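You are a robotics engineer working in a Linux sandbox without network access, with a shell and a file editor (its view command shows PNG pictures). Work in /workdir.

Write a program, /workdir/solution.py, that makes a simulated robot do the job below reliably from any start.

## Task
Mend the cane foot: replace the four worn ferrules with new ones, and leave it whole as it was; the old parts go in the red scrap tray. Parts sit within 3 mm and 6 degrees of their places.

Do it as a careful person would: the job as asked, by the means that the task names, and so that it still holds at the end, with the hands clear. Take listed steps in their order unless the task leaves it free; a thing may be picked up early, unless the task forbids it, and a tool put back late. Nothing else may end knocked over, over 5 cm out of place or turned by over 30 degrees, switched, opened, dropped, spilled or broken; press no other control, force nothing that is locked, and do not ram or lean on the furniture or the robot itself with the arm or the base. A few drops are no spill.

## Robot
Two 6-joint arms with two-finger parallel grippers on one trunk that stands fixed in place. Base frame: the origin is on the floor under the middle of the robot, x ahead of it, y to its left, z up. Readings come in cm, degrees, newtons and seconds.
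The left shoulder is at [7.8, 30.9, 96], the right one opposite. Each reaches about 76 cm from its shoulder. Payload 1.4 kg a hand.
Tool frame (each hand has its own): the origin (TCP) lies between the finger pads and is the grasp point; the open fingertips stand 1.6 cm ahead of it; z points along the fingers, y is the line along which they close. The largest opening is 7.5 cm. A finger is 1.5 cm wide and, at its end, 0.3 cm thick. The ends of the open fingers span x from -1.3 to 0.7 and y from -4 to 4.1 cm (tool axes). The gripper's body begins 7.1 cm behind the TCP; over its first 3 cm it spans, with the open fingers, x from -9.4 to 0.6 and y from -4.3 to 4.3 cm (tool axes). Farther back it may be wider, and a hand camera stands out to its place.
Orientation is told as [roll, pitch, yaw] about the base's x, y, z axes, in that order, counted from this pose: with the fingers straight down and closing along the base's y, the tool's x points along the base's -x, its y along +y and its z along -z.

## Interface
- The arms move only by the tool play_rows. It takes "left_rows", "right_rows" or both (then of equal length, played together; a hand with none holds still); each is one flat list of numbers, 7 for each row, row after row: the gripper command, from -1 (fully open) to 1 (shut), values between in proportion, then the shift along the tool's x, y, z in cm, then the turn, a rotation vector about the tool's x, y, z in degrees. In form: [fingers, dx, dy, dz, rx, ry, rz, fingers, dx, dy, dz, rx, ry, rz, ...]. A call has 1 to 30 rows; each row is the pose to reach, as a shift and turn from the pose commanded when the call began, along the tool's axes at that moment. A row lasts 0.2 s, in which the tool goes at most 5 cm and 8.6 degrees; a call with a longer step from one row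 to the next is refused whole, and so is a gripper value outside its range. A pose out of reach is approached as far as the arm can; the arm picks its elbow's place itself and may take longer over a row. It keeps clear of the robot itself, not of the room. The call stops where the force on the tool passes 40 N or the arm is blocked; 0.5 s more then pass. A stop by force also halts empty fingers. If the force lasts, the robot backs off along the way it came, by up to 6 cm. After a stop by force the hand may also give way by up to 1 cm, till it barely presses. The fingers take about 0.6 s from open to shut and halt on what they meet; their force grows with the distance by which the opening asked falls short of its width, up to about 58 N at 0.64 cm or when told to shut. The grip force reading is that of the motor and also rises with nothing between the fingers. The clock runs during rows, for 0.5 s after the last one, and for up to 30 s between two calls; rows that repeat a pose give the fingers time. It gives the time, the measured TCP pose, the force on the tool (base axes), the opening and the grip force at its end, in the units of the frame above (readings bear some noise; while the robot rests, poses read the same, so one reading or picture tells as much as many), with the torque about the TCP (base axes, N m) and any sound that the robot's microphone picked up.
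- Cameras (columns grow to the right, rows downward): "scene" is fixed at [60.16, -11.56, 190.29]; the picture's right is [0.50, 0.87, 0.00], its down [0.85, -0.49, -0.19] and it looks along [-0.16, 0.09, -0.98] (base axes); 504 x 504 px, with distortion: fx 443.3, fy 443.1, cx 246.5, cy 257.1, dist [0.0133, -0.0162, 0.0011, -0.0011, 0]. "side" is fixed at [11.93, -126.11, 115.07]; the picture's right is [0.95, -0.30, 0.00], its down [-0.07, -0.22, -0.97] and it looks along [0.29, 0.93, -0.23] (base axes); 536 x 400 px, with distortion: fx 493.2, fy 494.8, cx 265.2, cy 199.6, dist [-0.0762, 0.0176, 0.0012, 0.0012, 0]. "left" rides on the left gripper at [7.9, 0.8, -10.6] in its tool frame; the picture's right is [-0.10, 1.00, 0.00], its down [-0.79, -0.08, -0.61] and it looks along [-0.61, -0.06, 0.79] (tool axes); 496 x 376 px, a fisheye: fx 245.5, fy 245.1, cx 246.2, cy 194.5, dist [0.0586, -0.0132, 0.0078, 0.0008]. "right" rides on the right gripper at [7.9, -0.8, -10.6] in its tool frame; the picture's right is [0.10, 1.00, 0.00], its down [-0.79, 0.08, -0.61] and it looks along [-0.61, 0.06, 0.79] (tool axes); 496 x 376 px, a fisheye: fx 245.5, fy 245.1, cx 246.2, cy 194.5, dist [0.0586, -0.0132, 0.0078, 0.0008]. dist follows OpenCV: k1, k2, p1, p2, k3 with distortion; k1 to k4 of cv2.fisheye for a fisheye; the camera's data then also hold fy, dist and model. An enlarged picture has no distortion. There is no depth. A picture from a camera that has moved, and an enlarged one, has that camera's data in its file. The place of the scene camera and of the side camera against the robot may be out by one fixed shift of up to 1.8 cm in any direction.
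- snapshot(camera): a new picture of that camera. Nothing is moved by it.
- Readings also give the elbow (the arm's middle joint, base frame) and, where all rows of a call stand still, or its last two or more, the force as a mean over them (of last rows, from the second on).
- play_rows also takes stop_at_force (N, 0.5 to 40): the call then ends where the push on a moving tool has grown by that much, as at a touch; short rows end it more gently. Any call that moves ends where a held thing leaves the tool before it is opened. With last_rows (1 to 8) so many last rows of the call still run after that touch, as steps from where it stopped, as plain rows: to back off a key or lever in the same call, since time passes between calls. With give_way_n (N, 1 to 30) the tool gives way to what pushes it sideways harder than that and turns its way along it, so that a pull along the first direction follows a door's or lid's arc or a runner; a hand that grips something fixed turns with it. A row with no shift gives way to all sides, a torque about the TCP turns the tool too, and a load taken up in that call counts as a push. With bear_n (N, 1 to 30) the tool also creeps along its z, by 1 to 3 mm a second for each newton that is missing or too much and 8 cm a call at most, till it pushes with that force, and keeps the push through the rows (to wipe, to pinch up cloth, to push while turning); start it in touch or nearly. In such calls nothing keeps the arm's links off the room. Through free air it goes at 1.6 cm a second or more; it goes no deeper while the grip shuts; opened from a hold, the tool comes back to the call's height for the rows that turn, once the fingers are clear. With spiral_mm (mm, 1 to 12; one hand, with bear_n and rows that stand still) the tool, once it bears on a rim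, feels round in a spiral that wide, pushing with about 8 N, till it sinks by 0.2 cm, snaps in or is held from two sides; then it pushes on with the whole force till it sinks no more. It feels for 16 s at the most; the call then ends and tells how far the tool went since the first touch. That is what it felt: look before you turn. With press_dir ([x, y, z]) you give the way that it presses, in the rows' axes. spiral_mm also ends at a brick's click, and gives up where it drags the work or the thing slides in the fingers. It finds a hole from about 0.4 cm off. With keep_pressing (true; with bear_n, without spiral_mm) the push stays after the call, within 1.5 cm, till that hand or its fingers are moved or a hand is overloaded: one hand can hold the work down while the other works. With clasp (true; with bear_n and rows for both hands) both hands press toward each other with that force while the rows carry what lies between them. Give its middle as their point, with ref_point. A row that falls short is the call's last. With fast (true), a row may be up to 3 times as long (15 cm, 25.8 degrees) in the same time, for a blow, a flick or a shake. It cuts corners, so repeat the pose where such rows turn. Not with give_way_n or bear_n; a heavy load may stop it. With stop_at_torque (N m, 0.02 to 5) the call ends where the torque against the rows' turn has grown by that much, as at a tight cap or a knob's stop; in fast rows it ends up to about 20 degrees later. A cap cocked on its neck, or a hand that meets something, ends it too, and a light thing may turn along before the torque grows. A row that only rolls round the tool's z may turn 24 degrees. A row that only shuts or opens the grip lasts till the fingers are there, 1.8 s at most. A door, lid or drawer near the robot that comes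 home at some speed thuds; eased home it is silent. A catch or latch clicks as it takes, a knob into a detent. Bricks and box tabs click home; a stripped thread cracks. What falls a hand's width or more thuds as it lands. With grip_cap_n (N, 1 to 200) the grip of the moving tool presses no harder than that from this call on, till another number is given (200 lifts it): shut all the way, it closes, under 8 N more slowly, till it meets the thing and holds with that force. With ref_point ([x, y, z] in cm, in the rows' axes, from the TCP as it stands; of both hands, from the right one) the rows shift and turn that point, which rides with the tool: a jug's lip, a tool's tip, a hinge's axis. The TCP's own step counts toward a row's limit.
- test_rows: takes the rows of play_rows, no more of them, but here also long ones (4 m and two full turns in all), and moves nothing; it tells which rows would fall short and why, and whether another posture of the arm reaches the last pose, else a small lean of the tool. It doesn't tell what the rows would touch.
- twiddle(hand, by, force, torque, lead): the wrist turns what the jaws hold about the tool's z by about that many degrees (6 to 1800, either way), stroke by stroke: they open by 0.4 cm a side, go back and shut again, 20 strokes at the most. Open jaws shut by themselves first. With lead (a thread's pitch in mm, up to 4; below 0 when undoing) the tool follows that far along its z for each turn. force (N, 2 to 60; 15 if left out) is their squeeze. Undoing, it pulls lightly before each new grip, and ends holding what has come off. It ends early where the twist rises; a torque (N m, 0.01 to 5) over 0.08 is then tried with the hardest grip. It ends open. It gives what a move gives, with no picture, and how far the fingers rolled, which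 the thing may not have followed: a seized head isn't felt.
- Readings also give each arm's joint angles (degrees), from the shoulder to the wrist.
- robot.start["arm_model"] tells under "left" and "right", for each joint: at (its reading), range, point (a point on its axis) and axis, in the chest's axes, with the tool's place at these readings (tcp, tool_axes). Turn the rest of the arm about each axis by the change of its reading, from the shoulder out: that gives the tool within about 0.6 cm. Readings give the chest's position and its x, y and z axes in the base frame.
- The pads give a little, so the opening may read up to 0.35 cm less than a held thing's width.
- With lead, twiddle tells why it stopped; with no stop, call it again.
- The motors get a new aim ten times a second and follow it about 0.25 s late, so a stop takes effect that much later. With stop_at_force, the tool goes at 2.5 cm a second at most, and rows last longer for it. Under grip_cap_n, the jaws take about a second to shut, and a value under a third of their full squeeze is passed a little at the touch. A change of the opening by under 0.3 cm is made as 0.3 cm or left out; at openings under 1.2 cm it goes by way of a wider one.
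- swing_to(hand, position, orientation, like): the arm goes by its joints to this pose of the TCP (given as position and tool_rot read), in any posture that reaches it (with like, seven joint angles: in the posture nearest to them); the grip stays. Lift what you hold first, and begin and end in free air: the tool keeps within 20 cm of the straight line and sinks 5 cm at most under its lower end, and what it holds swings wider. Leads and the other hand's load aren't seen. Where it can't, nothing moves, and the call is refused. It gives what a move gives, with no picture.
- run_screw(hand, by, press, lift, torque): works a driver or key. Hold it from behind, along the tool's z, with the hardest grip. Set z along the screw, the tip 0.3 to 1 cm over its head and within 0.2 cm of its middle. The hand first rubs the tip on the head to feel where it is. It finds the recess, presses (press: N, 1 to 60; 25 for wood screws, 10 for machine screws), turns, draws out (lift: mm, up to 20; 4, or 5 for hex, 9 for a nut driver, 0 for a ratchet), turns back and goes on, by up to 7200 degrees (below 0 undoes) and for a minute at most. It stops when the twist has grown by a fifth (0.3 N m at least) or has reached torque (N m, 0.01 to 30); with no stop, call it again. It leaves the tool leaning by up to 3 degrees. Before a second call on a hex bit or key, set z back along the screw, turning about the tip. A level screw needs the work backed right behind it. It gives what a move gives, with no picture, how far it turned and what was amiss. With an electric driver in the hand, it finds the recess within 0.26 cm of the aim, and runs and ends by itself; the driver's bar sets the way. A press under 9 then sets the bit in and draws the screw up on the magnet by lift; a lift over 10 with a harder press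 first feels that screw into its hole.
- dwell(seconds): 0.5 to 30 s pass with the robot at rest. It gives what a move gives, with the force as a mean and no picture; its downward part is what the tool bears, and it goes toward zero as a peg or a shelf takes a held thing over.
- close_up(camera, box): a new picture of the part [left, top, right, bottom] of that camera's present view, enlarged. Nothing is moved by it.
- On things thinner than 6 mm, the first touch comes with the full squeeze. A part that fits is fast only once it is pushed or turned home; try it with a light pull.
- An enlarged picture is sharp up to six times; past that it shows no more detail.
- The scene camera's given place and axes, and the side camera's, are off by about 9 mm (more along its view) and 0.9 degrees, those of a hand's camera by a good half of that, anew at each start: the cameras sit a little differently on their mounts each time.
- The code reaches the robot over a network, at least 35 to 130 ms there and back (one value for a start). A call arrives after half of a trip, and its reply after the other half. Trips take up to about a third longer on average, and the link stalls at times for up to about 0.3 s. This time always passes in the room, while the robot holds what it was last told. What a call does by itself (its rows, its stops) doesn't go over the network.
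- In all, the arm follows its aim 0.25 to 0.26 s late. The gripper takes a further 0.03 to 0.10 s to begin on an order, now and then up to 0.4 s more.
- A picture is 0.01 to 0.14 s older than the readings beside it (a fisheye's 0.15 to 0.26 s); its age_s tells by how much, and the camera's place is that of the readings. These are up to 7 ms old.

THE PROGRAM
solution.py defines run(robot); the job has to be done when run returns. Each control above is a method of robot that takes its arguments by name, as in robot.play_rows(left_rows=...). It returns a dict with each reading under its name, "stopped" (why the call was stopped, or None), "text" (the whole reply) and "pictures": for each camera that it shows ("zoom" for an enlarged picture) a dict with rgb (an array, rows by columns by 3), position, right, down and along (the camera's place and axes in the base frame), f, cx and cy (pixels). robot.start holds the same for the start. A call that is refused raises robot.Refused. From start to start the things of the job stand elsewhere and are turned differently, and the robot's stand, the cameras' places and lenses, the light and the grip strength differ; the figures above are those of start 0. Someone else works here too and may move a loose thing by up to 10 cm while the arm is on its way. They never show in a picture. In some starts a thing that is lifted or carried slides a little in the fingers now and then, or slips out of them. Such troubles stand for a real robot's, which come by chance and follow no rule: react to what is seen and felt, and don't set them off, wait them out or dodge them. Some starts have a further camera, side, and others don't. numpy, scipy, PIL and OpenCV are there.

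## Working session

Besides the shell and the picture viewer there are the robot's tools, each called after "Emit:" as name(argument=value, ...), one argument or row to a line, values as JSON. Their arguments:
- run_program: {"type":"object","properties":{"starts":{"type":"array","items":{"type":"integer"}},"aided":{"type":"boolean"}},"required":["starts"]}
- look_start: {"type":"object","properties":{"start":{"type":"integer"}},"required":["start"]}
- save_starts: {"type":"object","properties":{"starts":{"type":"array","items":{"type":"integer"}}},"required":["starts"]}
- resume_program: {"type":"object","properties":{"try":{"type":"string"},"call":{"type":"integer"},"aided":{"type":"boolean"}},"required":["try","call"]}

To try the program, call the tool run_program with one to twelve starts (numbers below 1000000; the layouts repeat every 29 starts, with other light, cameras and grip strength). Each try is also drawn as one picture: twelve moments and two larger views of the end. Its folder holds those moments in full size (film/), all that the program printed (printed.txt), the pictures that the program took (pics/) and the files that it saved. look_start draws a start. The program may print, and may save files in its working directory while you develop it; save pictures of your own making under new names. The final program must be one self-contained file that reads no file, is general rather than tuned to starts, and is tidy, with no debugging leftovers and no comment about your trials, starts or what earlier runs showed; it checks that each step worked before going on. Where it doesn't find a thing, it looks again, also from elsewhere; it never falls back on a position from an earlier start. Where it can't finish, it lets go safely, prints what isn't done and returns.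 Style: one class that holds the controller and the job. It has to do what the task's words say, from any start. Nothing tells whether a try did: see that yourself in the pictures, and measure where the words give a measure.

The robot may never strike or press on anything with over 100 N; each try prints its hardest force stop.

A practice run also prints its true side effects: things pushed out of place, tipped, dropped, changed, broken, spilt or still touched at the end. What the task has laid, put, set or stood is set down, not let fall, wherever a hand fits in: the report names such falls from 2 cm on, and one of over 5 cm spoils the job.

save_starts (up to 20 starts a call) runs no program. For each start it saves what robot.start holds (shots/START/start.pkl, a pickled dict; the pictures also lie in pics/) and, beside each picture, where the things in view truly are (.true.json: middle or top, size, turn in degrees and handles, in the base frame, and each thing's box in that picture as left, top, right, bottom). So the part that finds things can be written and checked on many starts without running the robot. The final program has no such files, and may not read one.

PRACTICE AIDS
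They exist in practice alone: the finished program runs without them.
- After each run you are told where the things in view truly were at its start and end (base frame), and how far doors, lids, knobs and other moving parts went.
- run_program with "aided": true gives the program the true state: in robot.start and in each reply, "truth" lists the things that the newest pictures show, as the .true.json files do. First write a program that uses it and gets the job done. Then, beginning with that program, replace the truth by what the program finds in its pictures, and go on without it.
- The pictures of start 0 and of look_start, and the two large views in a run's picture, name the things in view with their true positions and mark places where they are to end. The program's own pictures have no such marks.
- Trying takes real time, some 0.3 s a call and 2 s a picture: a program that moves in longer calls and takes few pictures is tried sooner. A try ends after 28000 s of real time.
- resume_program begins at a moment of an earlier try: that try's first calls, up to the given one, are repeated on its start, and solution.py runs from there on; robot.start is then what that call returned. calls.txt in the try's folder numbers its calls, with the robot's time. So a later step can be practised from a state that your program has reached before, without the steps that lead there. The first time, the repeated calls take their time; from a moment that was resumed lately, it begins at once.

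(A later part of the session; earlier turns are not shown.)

Emit:
run_program(
  starts=[5012,5013,5014,5015,5016,5017,5018,5019,5020,5021,5022,5023],
)

```text
start 5012: the program ran to its end; ended at 518 s after 246 calls; force stops 0; side effects: none; picture: runs/045_start5012/film.png
truly, at the start (base frame, cm): new ferrule middle [40.7, 35.7, 75.4], turned 117.0 degrees; new ferrule middle [48.4, 41.1, 75.4], turned 34.0 degrees; new ferrule middle [60.5, 26.6, 76.6], turned 175.0 degrees; new ferrule middle [66.8, 24.6, 75.4], turned 93.0 degrees; worn ferrule middle [42.5, -14.5, 84.4], turned -90.0 degrees; worn ferrule middle [54.5, -14.5, 84.4], turned -90.0 degrees; worn ferrule middle [42.5, -31.5, 84.4], turned -90.0 degrees; worn ferrule middle [54.5, -31.5, 84.4], turned -90.0 degrees; red scrap tray top [53.0, -44.5, 74.4], turned -90.0 degrees; peg board middle [59.1, 31.1, 75.3], turned -91.0 degrees
truly, at the end (base frame, cm): new ferrule middle [54.5, -31.5, 84.4], turned 171.0 degrees; new ferrule middle [54.5, -14.5, 84.4], turned -171.0 degrees; new ferrule middle [42.5, -14.5, 84.4], turned -133.0 degrees; new ferrule middle [42.5, -31.5, 84.4], turned 122.0 degrees; worn ferrule middle [47.1, -41.4, 76.4], turned -91.0 degrees; worn ferrule middle [56.8, -43.3, 76.4], turned -87.0 degrees; worn ferrule middle [47.0, -46.2, 76.4], turned -103.0 degrees; worn ferrule middle [51.6, -43.3, 76.4], turned -95.0 degrees; red scrap tray top [53.1, -44.5, 74.4], turned -90.0 degrees; scrap tray middle [53.1, -44.5, 75.7], turned -90.0 degrees
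Done: four new ferrules are fitted, and the worn ones are in the scrap tray.

start 5013: the program ran to its end; ended at 493 s after 230 calls; force stops 0; side effects: none; picture: runs/045_start5013/film.png
truly, at the start (base frame, cm): new ferrule middle [44.5, 29.1, 75.4], turned 66.0 degrees; new ferrule middle [52.7, 17.9, 75.4], turned 176.0 degrees; new ferrule middle [43.3, 48.8, 75.4], turned -161.0 degrees; new ferrule middle [53.5, 9.3, 75.4], turned -130.0 degrees; worn ferrule middle [42.5, -9.5, 84.4], turned -90.0 degrees; worn ferrule middle [54.5, -9.5, 84.4], turned -90.0 degrees; worn ferrule middle [42.5, -26.5, 84.4], turned -90.0 degrees; worn ferrule middle [54.5, -26.5, 84.4], turned -90.0 degrees; red scrap tray top [53.0, -39.5, 74.4], turned -90.0 degrees; peg board middle [55.3, 30.9, 75.3], turned -118.0 degrees; scrap tray middle [53.0, -39.5, 75.7], turned -90.0 degrees
truly, at the end (base frame, cm): new ferrule middle [54.5, -26.5, 84.4], turned -153.0 degrees; new ferrule middle [42.5, -9.5, 84.4], turned -155.0 degrees; new ferrule middle [54.5, -9.5, 84.4], turned -169.0 degrees; new ferrule middle [42.5, -26.5, 84.4], turned 156.0 degrees; worn ferrule middle [50.2, -35.5, 76.4], turned -84.0 degrees; worn ferrule middle [59.2, -40.9, 76.4], turned -95.0 degrees; worn ferrule middle [46.5, -39.5, 76.4], turned -88.0 degrees; worn ferrule middle [54.1, -39.7, 76.4], turned -85.0 degrees; red scrap tray top [53.1, -39.5, 74.4], turned -90.0 degrees; scrap tray middle [53.1, -39.5, 75.7], turned -90.0 degrees
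Done: four new ferrules are fitted, and the worn ones are in the scrap tray.

start 5014: the program ran to its end; ended at 485 s after 234 calls; force stops 0; side effects: none; picture: runs/045_start5014/film.png
truly, at the start (base frame, cm): new ferrule middle [52.9, 17.4, 75.4], turned 163.0 degrees; new ferrule middle [46.4, 11.3, 75.4], turned -101.0 degrees; new ferrule middle [56.3, 24.0, 75.4], turned -128.0 degrees; new ferrule middle [50.6, 41.7, 76.6], turned -163.0 degrees; worn ferrule middle [37.5, -9.5, 84.4], turned -90.0 degrees; worn ferrule middle [49.5, -9.5, 84.4], turned -90.0 degrees; worn ferrule middle [37.5, -26.5, 84.4], turned -90.0 degrees; worn ferrule middle [49.5, -26.5, 84.4], turned -90.0 degrees; red scrap tray top [48.0, -39.5, 74.4], turned -90.0 degrees; peg board middle [50.9, 36.7, 75.3], turned -84.0 degrees
truly, at the end (base frame, cm): new ferrule middle [37.5, -9.5, 84.4], turned 149.0 degrees; new ferrule middle [37.5, -26.5, 84.4], turned 151.0 degrees; new ferrule middle [49.5, -26.5, 84.4], turned -139.0 degrees; new ferrule middle [49.5, -9.5, 84.4], turned -140.0 degrees; worn ferrule middle [49.7, -36.5, 76.4], turned -82.0 degrees; worn ferrule middle [52.6, -41.5, 76.4], turned -85.0 degrees; worn ferrule middle [46.2, -40.2, 76.4], turned -93.0 degrees; worn ferrule middle [42.8, -37.2, 76.4], turned -99.0 degrees; red scrap tray top [48.0, -39.5, 74.4], turned -90.0 degrees; peg board middle [50.9, 36.8, 75.3], turned -84.0 degrees; scrap tray middle [48.0, -39.5, 75.7], turned -90.0 degrees
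Done: four new ferrules are fitted, and the worn ones are in the scrap tray.

start 5015: the program ran to its end; ended at 599 s after 265 calls; force stops 0; side effects: none; picture: runs/045_start5015/film.png
truly, at the start (base frame, cm): new ferrule middle [59.0, 12.9, 75.4], turned -176.0 degrees; new ferrule middle [50.3, 39.6, 76.0], turned 117.0 degrees; new ferrule middle [51.8, 9.5, 75.4], turned 127.0 degrees; new ferrule middle [40.4, 31.7, 75.4], turned 147.0 degrees; worn ferrule middle [42.5, -14.5, 84.4], turned -90.0 degrees; worn ferrule middle [54.5, -14.5, 84.4], turned -90.0 degrees; worn ferrule middle [42.5, -31.5, 84.4], turned -90.0 degrees; worn ferrule middle [54.5, -31.5, 84.4], turned -90.0 degrees; red scrap tray top [62.0, -31.4, 74.4], turned -175.0 degrees; peg board middle [52.2, 31.4, 75.3], turned -102.0 degrees; scrap tray middle [62.0, -31.4, 75.7], turned -175.0 degrees
truly, at the end (base frame, cm): new ferrule middle [42.5, -14.5, 84.4], turned -135.0 degrees; new ferrule middle [54.5, -14.5, 84.4], turned -140.0 degrees; new ferrule middle [42.5, -31.5, 84.4], turned 169.0 degrees; new ferrule middle [54.5, -31.5, 84.4], turned 170.0 degrees; worn ferrule middle [66.6, -31.5, 76.4], turned -86.0 degrees; worn ferrule middle [61.3, -27.0, 76.4], turned -99.0 degrees; worn ferrule middle [58.1, -36.2, 76.4], turned -128.0 degrees; worn ferrule middle [62.7, -35.7, 75.8], turned -101.0 degrees; red scrap tray top [62.4, -31.4, 74.4], turned -175.0 degrees; peg board middle [52.2, 31.4, 75.3], turned -102.0 degrees
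Done: four new ferrules are fitted, and the worn ones are in the scrap tray.

start 5016: the program ran to its end; ended at 473 s after 224 calls; force stops 0; side effects: none; picture: runs/045_start5016/film.png
truly, at the start (base frame, cm): new ferrule middle [48.4, -22.3, 75.4], turned -72.0 degrees; new ferrule middle [50.4, -7.6, 75.4], turned -175.0 degrees; new ferrule middle [36.8, -17.5, 75.4], turned -85.0 degrees; new ferrule middle [58.4, 18.4, 75.4], turned 49.0 degrees; worn ferrule middle [37.5, -39.5, 84.4], turned -90.0 degrees; worn ferrule middle [49.5, -39.5, 84.4], turned -90.0 degrees; worn ferrule middle [37.5, -56.5, 84.4], turned -90.0 degrees; worn ferrule middle [49.5, -56.5, 84.4], turned -90.0 degrees; red scrap tray top [48.0, -69.5, 74.4], turned -90.0 degrees; peg board middle [47.7, 5.5, 75.3], turned -106.0 degrees; scrap tray middle [48.0, -69.5, 75.7], turned -90.0 degrees
truly, at the end (base frame, cm): new ferrule middle [37.5, -39.5, 84.4], turned -153.0 degrees; new ferrule middle [49.5, -39.5, 84.4], turned 153.0 degrees; new ferrule middle [37.5, -56.5, 84.4], turned 152.0 degrees; new ferrule middle [49.5, -56.5, 84.4], turned -37.0 degrees; worn ferrule middle [50.4, -71.5, 76.4], turned -86.0 degrees; worn ferrule middle [50.9, -67.6, 75.8], turned -106.0 degrees; worn ferrule middle [44.5, -71.4, 76.4], turned -77.0 degrees; worn ferrule middle [45.9, -66.8, 76.4], turned -83.0 degrees; red scrap tray top [49.0, -69.9, 74.4], turned -87.0 degrees
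Done: four new ferrules are fitted, and the worn ones are in the scrap tray.

start 5017: the program ran to its end; ended at 512 s after 236 calls; force stops 0; side effects: none; picture: runs/045_start5017/film.png
truly, at the start (base frame, cm): new ferrule middle [47.9, 19.8, 75.4], turned 174.0 degrees; new ferrule middle [51.4, 45.6, 75.4], turned 38.0 degrees; new ferrule middle [41.2, 43.3, 75.4], turned 124.0 degrees; new ferrule middle [60.8, -2.0, 75.4], turned -102.0 degrees; worn ferrule middle [42.5, -14.5, 84.4], turned -90.0 degrees; worn ferrule middle [54.5, -14.5, 84.4], turned -90.0 degrees; worn ferrule middle [42.5, -31.5, 84.4], turned -90.0 degrees; worn ferrule middle [54.5, -31.5, 84.4], turned -90.0 degrees; red scrap tray top [53.0, -44.5, 74.4], turned -90.0 degrees; peg board middle [48.9, 34.3, 75.3], turned -91.0 degrees
truly, at the end (base frame, cm): new ferrule middle [42.5, -14.5, 84.4], turned 174.0 degrees; new ferrule middle [54.5, -14.5, 84.4], turned -121.0 degrees; new ferrule middle [54.5, -31.5, 84.4], turned 160.0 degrees; new ferrule middle [42.5, -31.5, 84.4], turned -117.0 degrees; worn ferrule middle [47.9, -46.1, 76.4], turned -87.0 degrees; worn ferrule middle [58.1, -43.0, 76.4], turned -90.0 degrees; worn ferrule middle [46.9, -41.0, 76.4], turned -89.0 degrees; worn ferrule middle [53.3, -42.1, 76.4], turned -91.0 degrees; red scrap tray top [53.1, -44.5, 74.4], turned -90.0 degrees; peg board middle [48.9, 34.3, 75.3], turned -91.0 degrees; scrap tray middle [53.1, -44.5, 75.7], turned -90.0 degrees
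Done: four new ferrules are fitted, and the worn ones are in the scrap tray.

start 5018: the program ran to its end; ended at 604 s after 275 calls; force stops 0; side effects: none; picture: runs/045_start5018/film.png
truly, at the start (base frame, cm): new ferrule middle [42.3, 17.0, 75.4], turned -179.0 degrees; new ferrule middle [44.5, 47.8, 76.1], turned 104.0 degrees; new ferrule middle [51.6, 19.8, 75.4], turned -137.0 degrees; new ferrule middle [53.4, 54.0, 75.4], turned 108.0 degrees; worn ferrule middle [42.5, -4.5, 84.4], turned -90.0 degrees; worn ferrule middle [54.5, -4.5, 84.4], turned -90.0 degrees; worn ferrule middle [42.5, -21.5, 84.4], turned -90.0 degrees; worn ferrule middle [54.5, -21.5, 84.4], turned -90.0 degrees; red scrap tray top [58.4, -27.1, 74.4], turned -76.0 degrees; peg board middle [52.4, 42.8, 75.3], turned -71.0 degrees; scrap tray middle [58.4, -27.1, 75.7], turned -76.0 degrees
truly, at the end (base frame, cm): new ferrule middle [42.5, -21.5, 84.4], turned -172.0 degrees; new ferrule middle [54.5, -21.5, 84.4], turned -46.0 degrees; new ferrule middle [42.5, -4.5, 84.4], turned -163.0 degrees; new ferrule middle [54.5, -4.5, 84.4], turned 96.0 degrees; worn ferrule middle [51.1, -25.1, 76.4], turned -77.0 degrees; worn ferrule middle [62.6, -27.5, 76.4], turned -87.0 degrees; worn ferrule middle [52.2, -29.6, 76.4], turned -84.0 degrees; worn ferrule middle [57.9, -29.1, 76.4], turned -91.0 degrees; red scrap tray top [58.7, -27.1, 74.4], turned -76.0 degrees; peg board middle [52.4, 42.8, 75.3], turned -71.0 degrees
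Done: four new ferrules are fitted, and the worn ones are in the scrap tray.

start 5019: the program ran to its end; ended at 561 s after 250 calls; force stops 0; side effects: none; picture: runs/045_start5019/film.png
truly, at the start (base frame, cm): new ferrule middle [49.9, 21.8, 75.4], turned -118.0 degrees; new ferrule middle [44.4, 21.5, 75.4], turned 133.0 degrees; new ferrule middle [45.6, 43.8, 75.4], turned 39.0 degrees; new ferrule middle [54.9, 5.7, 75.4], turned -139.0 degrees; worn ferrule middle [42.5, -14.5, 84.4], turned -90.0 degrees; worn ferrule middle [54.5, -14.5, 84.4], turned -90.0 degrees; worn ferrule middle [42.5, -31.5, 84.4], turned -90.0 degrees; worn ferrule middle [54.5, -31.5, 84.4], turned -90.0 degrees; red scrap tray top [55.7, -40.3, 74.4], turned 102.0 degrees; peg board middle [50.0, 32.0, 75.3], turned -90.0 degrees; scrap tray middle [55.7, -40.3, 75.7], turned 102.0 degrees
truly, at the end (base frame, cm): new ferrule middle [54.5, -31.5, 84.4], turned 114.0 degrees; new ferrule middle [42.5, -14.5, 84.4], turned 171.0 degrees; new ferrule middle [54.5, -14.5, 84.4], turned 175.0 degrees; new ferrule middle [42.5, -31.5, 84.4], turned 142.0 degrees; worn ferrule middle [50.0, -36.7, 76.4], turned -108.0 degrees; worn ferrule middle [61.6, -38.6, 76.4], turned -102.0 degrees; worn ferrule middle [49.6, -41.9, 76.4], turned -91.0 degrees; worn ferrule middle [55.9, -40.6, 76.4], turned -95.0 degrees; red scrap tray top [55.8, -40.3, 74.4], turned 102.0 degrees; peg board middle [50.0, 32.0, 75.3], turned -90.0 degrees; scrap tray middle [55.8, -40.3, 75.7], turned 102.0 degrees
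Done: four new ferrules are fitted, and the worn ones are in the scrap tray.

start 5020: the program ran to its end; ended at 507 s after 233 calls; force stops 0; side effects: none; picture: runs/045_start5020/film.png
truly, at the start (base frame, cm): new ferrule middle [56.1, 9.9, 75.4], turned 79.0 degrees; new ferrule middle [41.2, 3.0, 75.4], turned -164.0 degrees; new ferrule middle [59.6, 38.6, 75.4], turned 94.0 degrees; new ferrule middle [67.1, 26.1, 75.4], turned 29.0 degrees; worn ferrule middle [42.5, -14.5, 84.4], turned -90.0 degrees; worn ferrule middle [54.5, -14.5, 84.4], turned -90.0 degrees; worn ferrule middle [42.5, -31.5, 84.4], turned -90.0 degrees; worn ferrule middle [54.5, -31.5, 84.4], turned -90.0 degrees; red scrap tray top [53.0, -44.5, 74.4], turned -90.0 degrees; peg board middle [49.6, 27.6, 75.3], turned -89.0 degrees; scrap tray middle [53.0, -44.5, 75.7], turned -90.0 degrees
truly, at the end (base frame, cm): new ferrule middle [42.5, -14.5, 84.4], turned -138.0 degrees; new ferrule middle [42.5, -31.5, 84.4], turned 152.0 degrees; new ferrule middle [54.5, -14.5, 84.4], turned 171.0 degrees; new ferrule middle [54.5, -31.5, 84.4], turned 4.0 degrees; worn ferrule middle [47.5, -46.2, 76.4], turned -89.0 degrees; worn ferrule middle [58.6, -41.1, 76.4], turned -97.0 degrees; worn ferrule middle [46.5, -41.1, 76.4], turned -88.0 degrees; worn ferrule middle [55.2, -45.1, 76.4], turned -91.0 degrees; red scrap tray top [53.2, -44.5, 74.4], turned -90.0 degrees; scrap tray middle [53.2, -44.5, 75.7], turned -90.0 degrees; peg board middle [49.6, 27.6, 75.3], turned -89.0 degrees
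Done: four new ferrules are fitted, and the worn ones are in the scrap tray.

start 5021: the program ran to its end; ended at 437 s after 219 calls; force stops 0; side effects: none; picture: runs/045_start5021/film.png
truly, at the start (base frame, cm): new ferrule middle [8.9, 57.0, 76.0], turned 89.0 degrees; new ferrule middle [23.6, 62.5, 75.4], turned -174.0 degrees; new ferrule middle [22.0, 45.8, 75.4], turned -53.0 degrees; new ferrule middle [28.9, 29.8, 75.4], turned -102.0 degrees; worn ferrule middle [40.3, 19.8, 84.4], turned -45.0 degrees; worn ferrule middle [48.8, 28.3, 84.4], turned -45.0 degrees; worn ferrule middle [52.3, 7.8, 84.4], turned -45.0 degrees; worn ferrule middle [60.8, 16.3, 84.4], turned -45.0 degrees; red scrap tray top [56.1, 31.7, 74.4], turned -115.0 degrees; peg board middle [15.0, 52.3, 75.3], turned -41.0 degrees; scrap tray middle [56.1, 31.7, 75.7], turned -115.0 degrees; cane leaflet middle [66.1, 53.9, 87.3], turned -46.0 degrees
truly, at the end (base frame, cm): new ferrule middle [52.3, 7.8, 84.4], turned 93.0 degrees; new ferrule middle [48.8, 28.3, 84.4], turned -156.0 degrees; new ferrule middle [60.8, 16.3, 84.4], turned -162.0 degrees; new ferrule middle [40.3, 19.8, 84.4], turned -180.0 degrees; worn ferrule middle [50.8, 36.6, 76.4], turned -60.0 degrees; worn ferrule middle [56.3, 32.9, 76.4], turned -50.0 degrees; worn ferrule middle [55.1, 27.1, 76.4], turned -9.0 degrees; worn ferrule middle [59.7, 30.4, 76.4], turned -56.0 degrees; red scrap tray top [56.1, 31.7, 74.4], turned -115.0 degrees; peg board middle [15.0, 52.3, 75.3], turned -41.0 degrees
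Trouble: no ferrule is to be seen on a leg
Trouble: the left arm stopped (unable to reach a pose)
Done: four new ferrules are fitted, and the worn ones are in the scrap tray.

start 5022: the program ran to its end; ended at 721 s after 390 calls; force stops 0; side effects: quad tip on the floor; picture: runs/045_start5022/film.png
truly, at the start (base frame, cm): new ferrule middle [61.1, 38.4, 75.4], turned -115.0 degrees; new ferrule middle [42.4, 20.1, 75.4], turned 160.0 degrees; new ferrule middle [49.3, 30.5, 75.4], turned -10.0 degrees; new ferrule middle [49.2, 17.6, 75.4], turned -150.0 degrees; worn ferrule middle [42.5, -4.5, 84.4], turned -90.0 degrees; worn ferrule middle [54.5, -4.5, 84.4], turned -90.0 degrees; worn ferrule middle [42.5, -21.5, 84.4], turned -90.0 degrees; worn ferrule middle [54.5, -21.5, 84.4], turned -90.0 degrees; red scrap tray top [53.0, -34.5, 74.4], turned -90.0 degrees; peg board middle [50.0, 42.0, 75.3], turned -90.0 degrees; scrap tray middle [53.0, -34.5, 75.7], turned -90.0 degrees
truly, at the end (base frame, cm): new ferrule middle [54.5, -21.5, 84.4], turned -117.0 degrees; new ferrule middle [101.0, 46.9, 1.4], turned 134.0 degrees; new ferrule middle [42.5, -4.5, 84.4], turned 65.0 degrees; new ferrule middle [42.5, -21.5, 84.4], turned 173.0 degrees; worn ferrule middle [58.3, -31.9, 76.4], turned -89.0 degrees; worn ferrule middle [46.3, -37.0, 76.4], turned -88.0 degrees; worn ferrule middle [46.1, -31.7, 76.4], turned -91.0 degrees; worn ferrule middle [53.4, -34.7, 76.4], turned -91.0 degrees; red scrap tray top [53.0, -34.5, 74.4], turned -90.0 degrees; peg board middle [50.0, 42.0, 75.3], turned -90.0 degrees; scrap tray middle [53.0, -34.5, 75.7], turned -90.0 degrees
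Trouble: the right arm stopped (stopped in row 9 (right hand): the held thing left the tool; the commanded pose is now the measured one)
Trouble: the left arm stopped (stopped in row 10 (left hand): the held thing left the tool; the commanded pose is now the measured one)
Not done: 1 new ferrules are not fitted, 0 worn ones are not in the tray.

start 5023: the program ran to its end; ended at 521 s after 233 calls; force stops 0; side effects: none; picture: runs/045_start5023/film.png
truly, at the start (base frame, cm): new ferrule middle [49.3, 43.7, 75.4], turned -47.0 degrees; new ferrule middle [49.0, 36.2, 75.4], turned -82.0 degrees; new ferrule middle [51.8, 0.0, 75.4], turned -128.0 degrees; new ferrule middle [49.7, 23.7, 75.4], turned -102.0 degrees; worn ferrule middle [42.5, -14.5, 84.4], turned -90.0 degrees; worn ferrule middle [54.5, -14.5, 84.4], turned -90.0 degrees; worn ferrule middle [42.5, -31.5, 84.4], turned -90.0 degrees; worn ferrule middle [54.5, -31.5, 84.4], turned -90.0 degrees; red scrap tray top [61.7, -37.8, 74.4], turned 1.0 degrees; peg board middle [58.9, 31.6, 75.3], turned -97.0 degrees
truly, at the end (base frame, cm): new ferrule middle [54.5, -14.5, 84.4], turned -160.0 degrees; new ferrule middle [54.5, -31.5, 84.4], turned 27.0 degrees; new ferrule middle [42.5, -31.5, 84.4], turned -149.0 degrees; new ferrule middle [42.5, -14.5, 84.4], turned -170.0 degrees; worn ferrule middle [65.6, -42.7, 76.4], turned -131.0 degrees; worn ferrule middle [66.5, -35.0, 76.4], turned -96.0 degrees; worn ferrule middle [62.6, -39.1, 76.4], turned -82.0 degrees; worn ferrule middle [58.5, -41.6, 76.4], turned -86.0 degrees; red scrap tray top [62.3, -37.8, 74.4], turned 1.0 degrees
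Done: four new ferrules are fitted, and the worn ones are in the scrap tray.
```

View /workdir/runs/045_start5022/film.png

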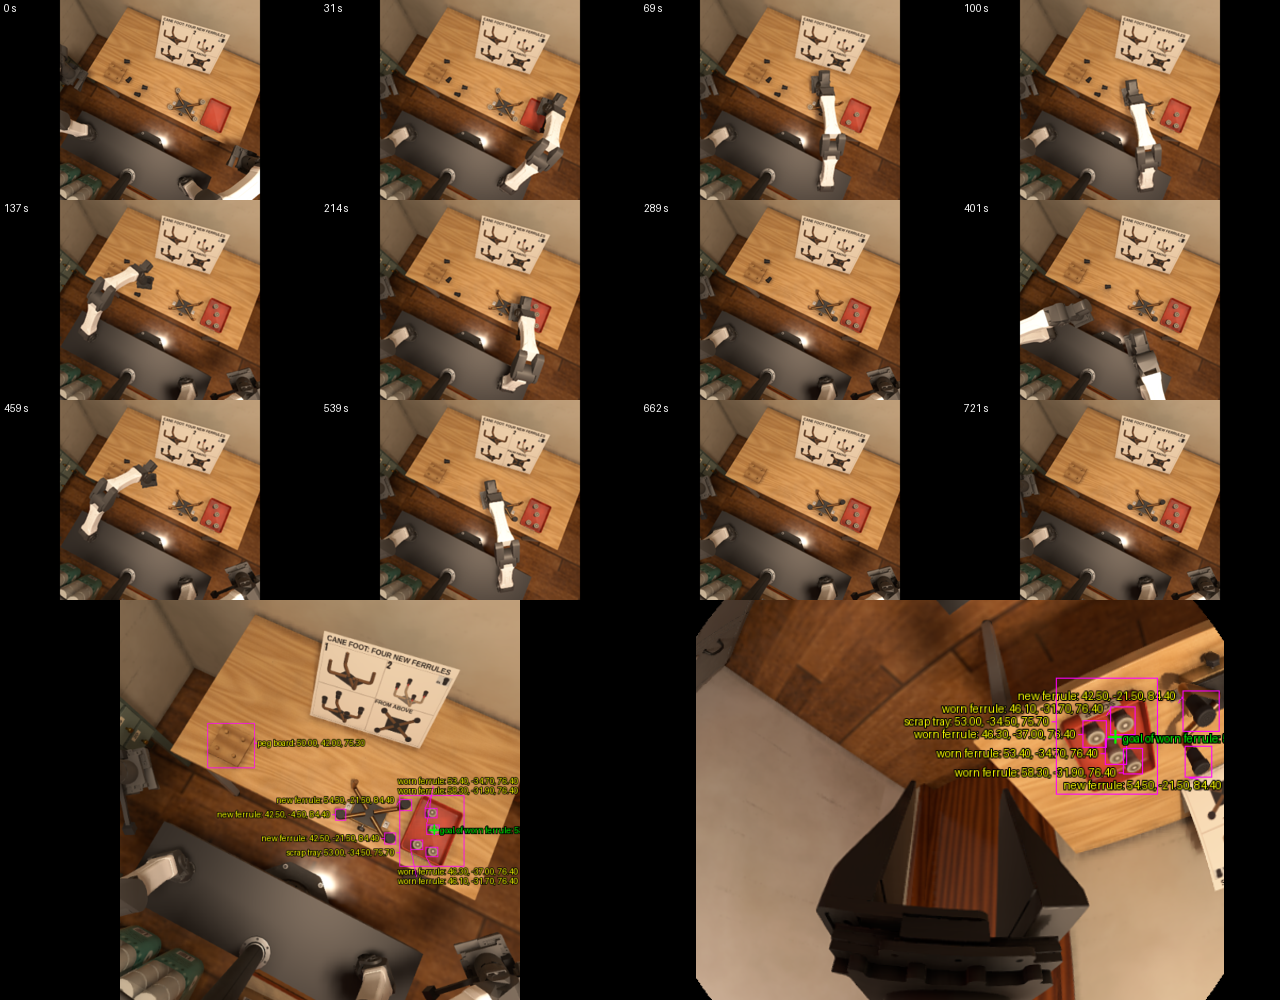

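```bash
cd /workdir; grep -n -B6 -A3 swing_to runs/045_start5022/calls.txt | sed -E 's/^[0-9]+[-:]//' | tr '\n' ';' | fold -w 200; echo; ls runs/045_start5022/film; ls runs/045_start5022/pics | grep png | tr '\n' ' ' | fold -w 200
```

```text
122 263.5 s close_up;123 266.6 s play_rows;124 268.4 s play_rows;125 270.6 s play_rows;126 272.4 s play_rows;127 276.0 s play_rows;128 276.8 s swing_to;129 277.6 s swing_to;130 279.8 s play_rows;131 2
81.2 s play_rows;132 282.6 s play_rows;--;188 361.2 s play_rows;189 363.6 s play_rows;190 365.5 s play_rows;191 367.7 s play_rows;192 369.3 s play_rows;193 373.9 s play_rows;194 374.7 s swing_to;195 3
75.5 s swing_to;196 377.7 s play_rows;197 379.1 s play_rows;198 380.5 s play_rows;
00_0s.png
01_31s.png
02_69s.png
03_100s.png
04_137s.png
05_214s.png
06_289s.png
07_401s.png
08_459s.png
09_539s.png
10_662s.png
11_721s.png
000_left.png 000_right.png 000_scene.png 000_side.png 004_scene.png 005_zoom.png 007_zoom.png 010_zoom.png 012_zoom.png 023_scene.png 029_zoom.png 040_scene.png 046_zoom.png 057_scene.png 063_zoom.png
 073_scene.png 079_scene.png 080_zoom.png 081_zoom.png 082_zoom.png 083_zoom.png 084_zoom.png 087_zoom.png 103_zoom.png 112_zoom.png 114_zoom.png 116_zoom.png 120_zoom.png 124_zoom.png 139_zoom.png 15
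3_zoom.png 167_scene.png 168_zoom.png 169_zoom.png 170_zoom.png 171_zoom.png 172_zoom.png 173_zoom.png 174_zoom.png 175_zoom.png 176_zoom.png 177_zoom.png 181_scene.png 182_zoom.png 183_zoom.png 184_z
oom.png 187_scene.png 188_zoom.png 189_zoom.png 190_zoom.png 191_zoom.png 192_zoom.png 193_zoom.png 196_left.png 197_zoom.png 199_left.png 200_zoom.png 201_zoom.png 202_zoom.png 203_zoom.png 206_left.
png 207_zoom.png 208_zoom.png 211_right.png 212_zoom.png 214_right.png 215_zoom.png 217_right.png 218_zoom.png 219_zoom.png 223_zoom.png 237_scene.png 238_zoom.png 239_zoom.png 240_zoom.png 241_zoom.p
ng 242_zoom.png 243_zoom.png 244_zoom.png 245_zoom.png 246_zoom.png 247_zoom.png 248_zoom.png 251_scene.png 252_zoom.png 253_zoom.png 254_zoom.png 257_scene.png 258_zoom.png 259_zoom.png 260_zoom.png 
261_zoom.png 264_left.png 266_left.png 267_zoom.png 268_zoom.png 269_zoom.png 270_zoom.png 272_left.png 273_zoom.png 274_zoom.png 277_right.png 278_zoom.png 280_right.png 281_zoom.png 283_right.png 28
4_zoom.png 285_zoom.png 287_zoom.png 301_zoom.png 309_zoom.png 311_zoom.png 313_zoom.png 316_zoom.png 319_zoom.png 321_zoom.png 323_zoom.png 327_zoom.png 339_zoom.png 353_zoom.png 363_zoom.png 365_zoo
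m.png 367_zoom.png 369_zoom.png 372_zoom.png 375_zoom.png 379_zoom.png 388_scene.png 389_zoom.png 390_zoom.png 391_zoom.png 392_zoom.png 393_zoom.png 394_zoom.png 395_zoom.png 396_zoom.png 397_zoom.pn
g 400_scene.png 401_zoom.png 402_zoom.png 403_zoom.png 406_scene.png 407_zoom.png 408_zoom.png 409_zoom.png 410_zoom.png 411_zoom.png 414_left.png 416_left.png 417_zoom.png 418_zoom.png 419_zoom.png 4
20_zoom.png 422_left.png 423_zoom.png 424_zoom.png 426_right.png 427_zoom.png 429_right.png 430_zoom.png 432_right.png 433_zoom.png 434_zoom.png 
```

```bash
cd /workdir && python - <<'E'
import cv2,numpy as np
d='runs/045_start5022/pics/'
ims=[cv2.resize(cv2.imread(d+n)[20:380,20:480],None,fx=1.1,fy=1.1) for n in('079_scene.png','167_scene.png','237_scene.png')]
cv2.imwrite('dev/m1.png',np.hstack(ims))
E
cmp solution.py /tmp/solution_final2.py && cmp solution.py runs/045_start5022/solution.py && echo "solution.py is the tested file"
```

```text
solution.py is the tested file
```

View /workdir/dev/m1.png

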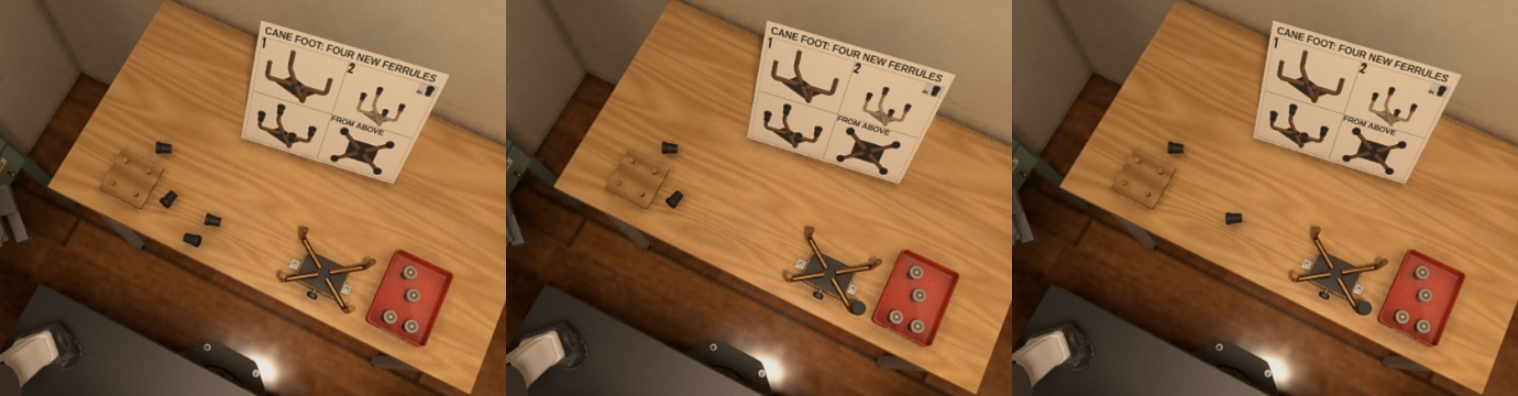

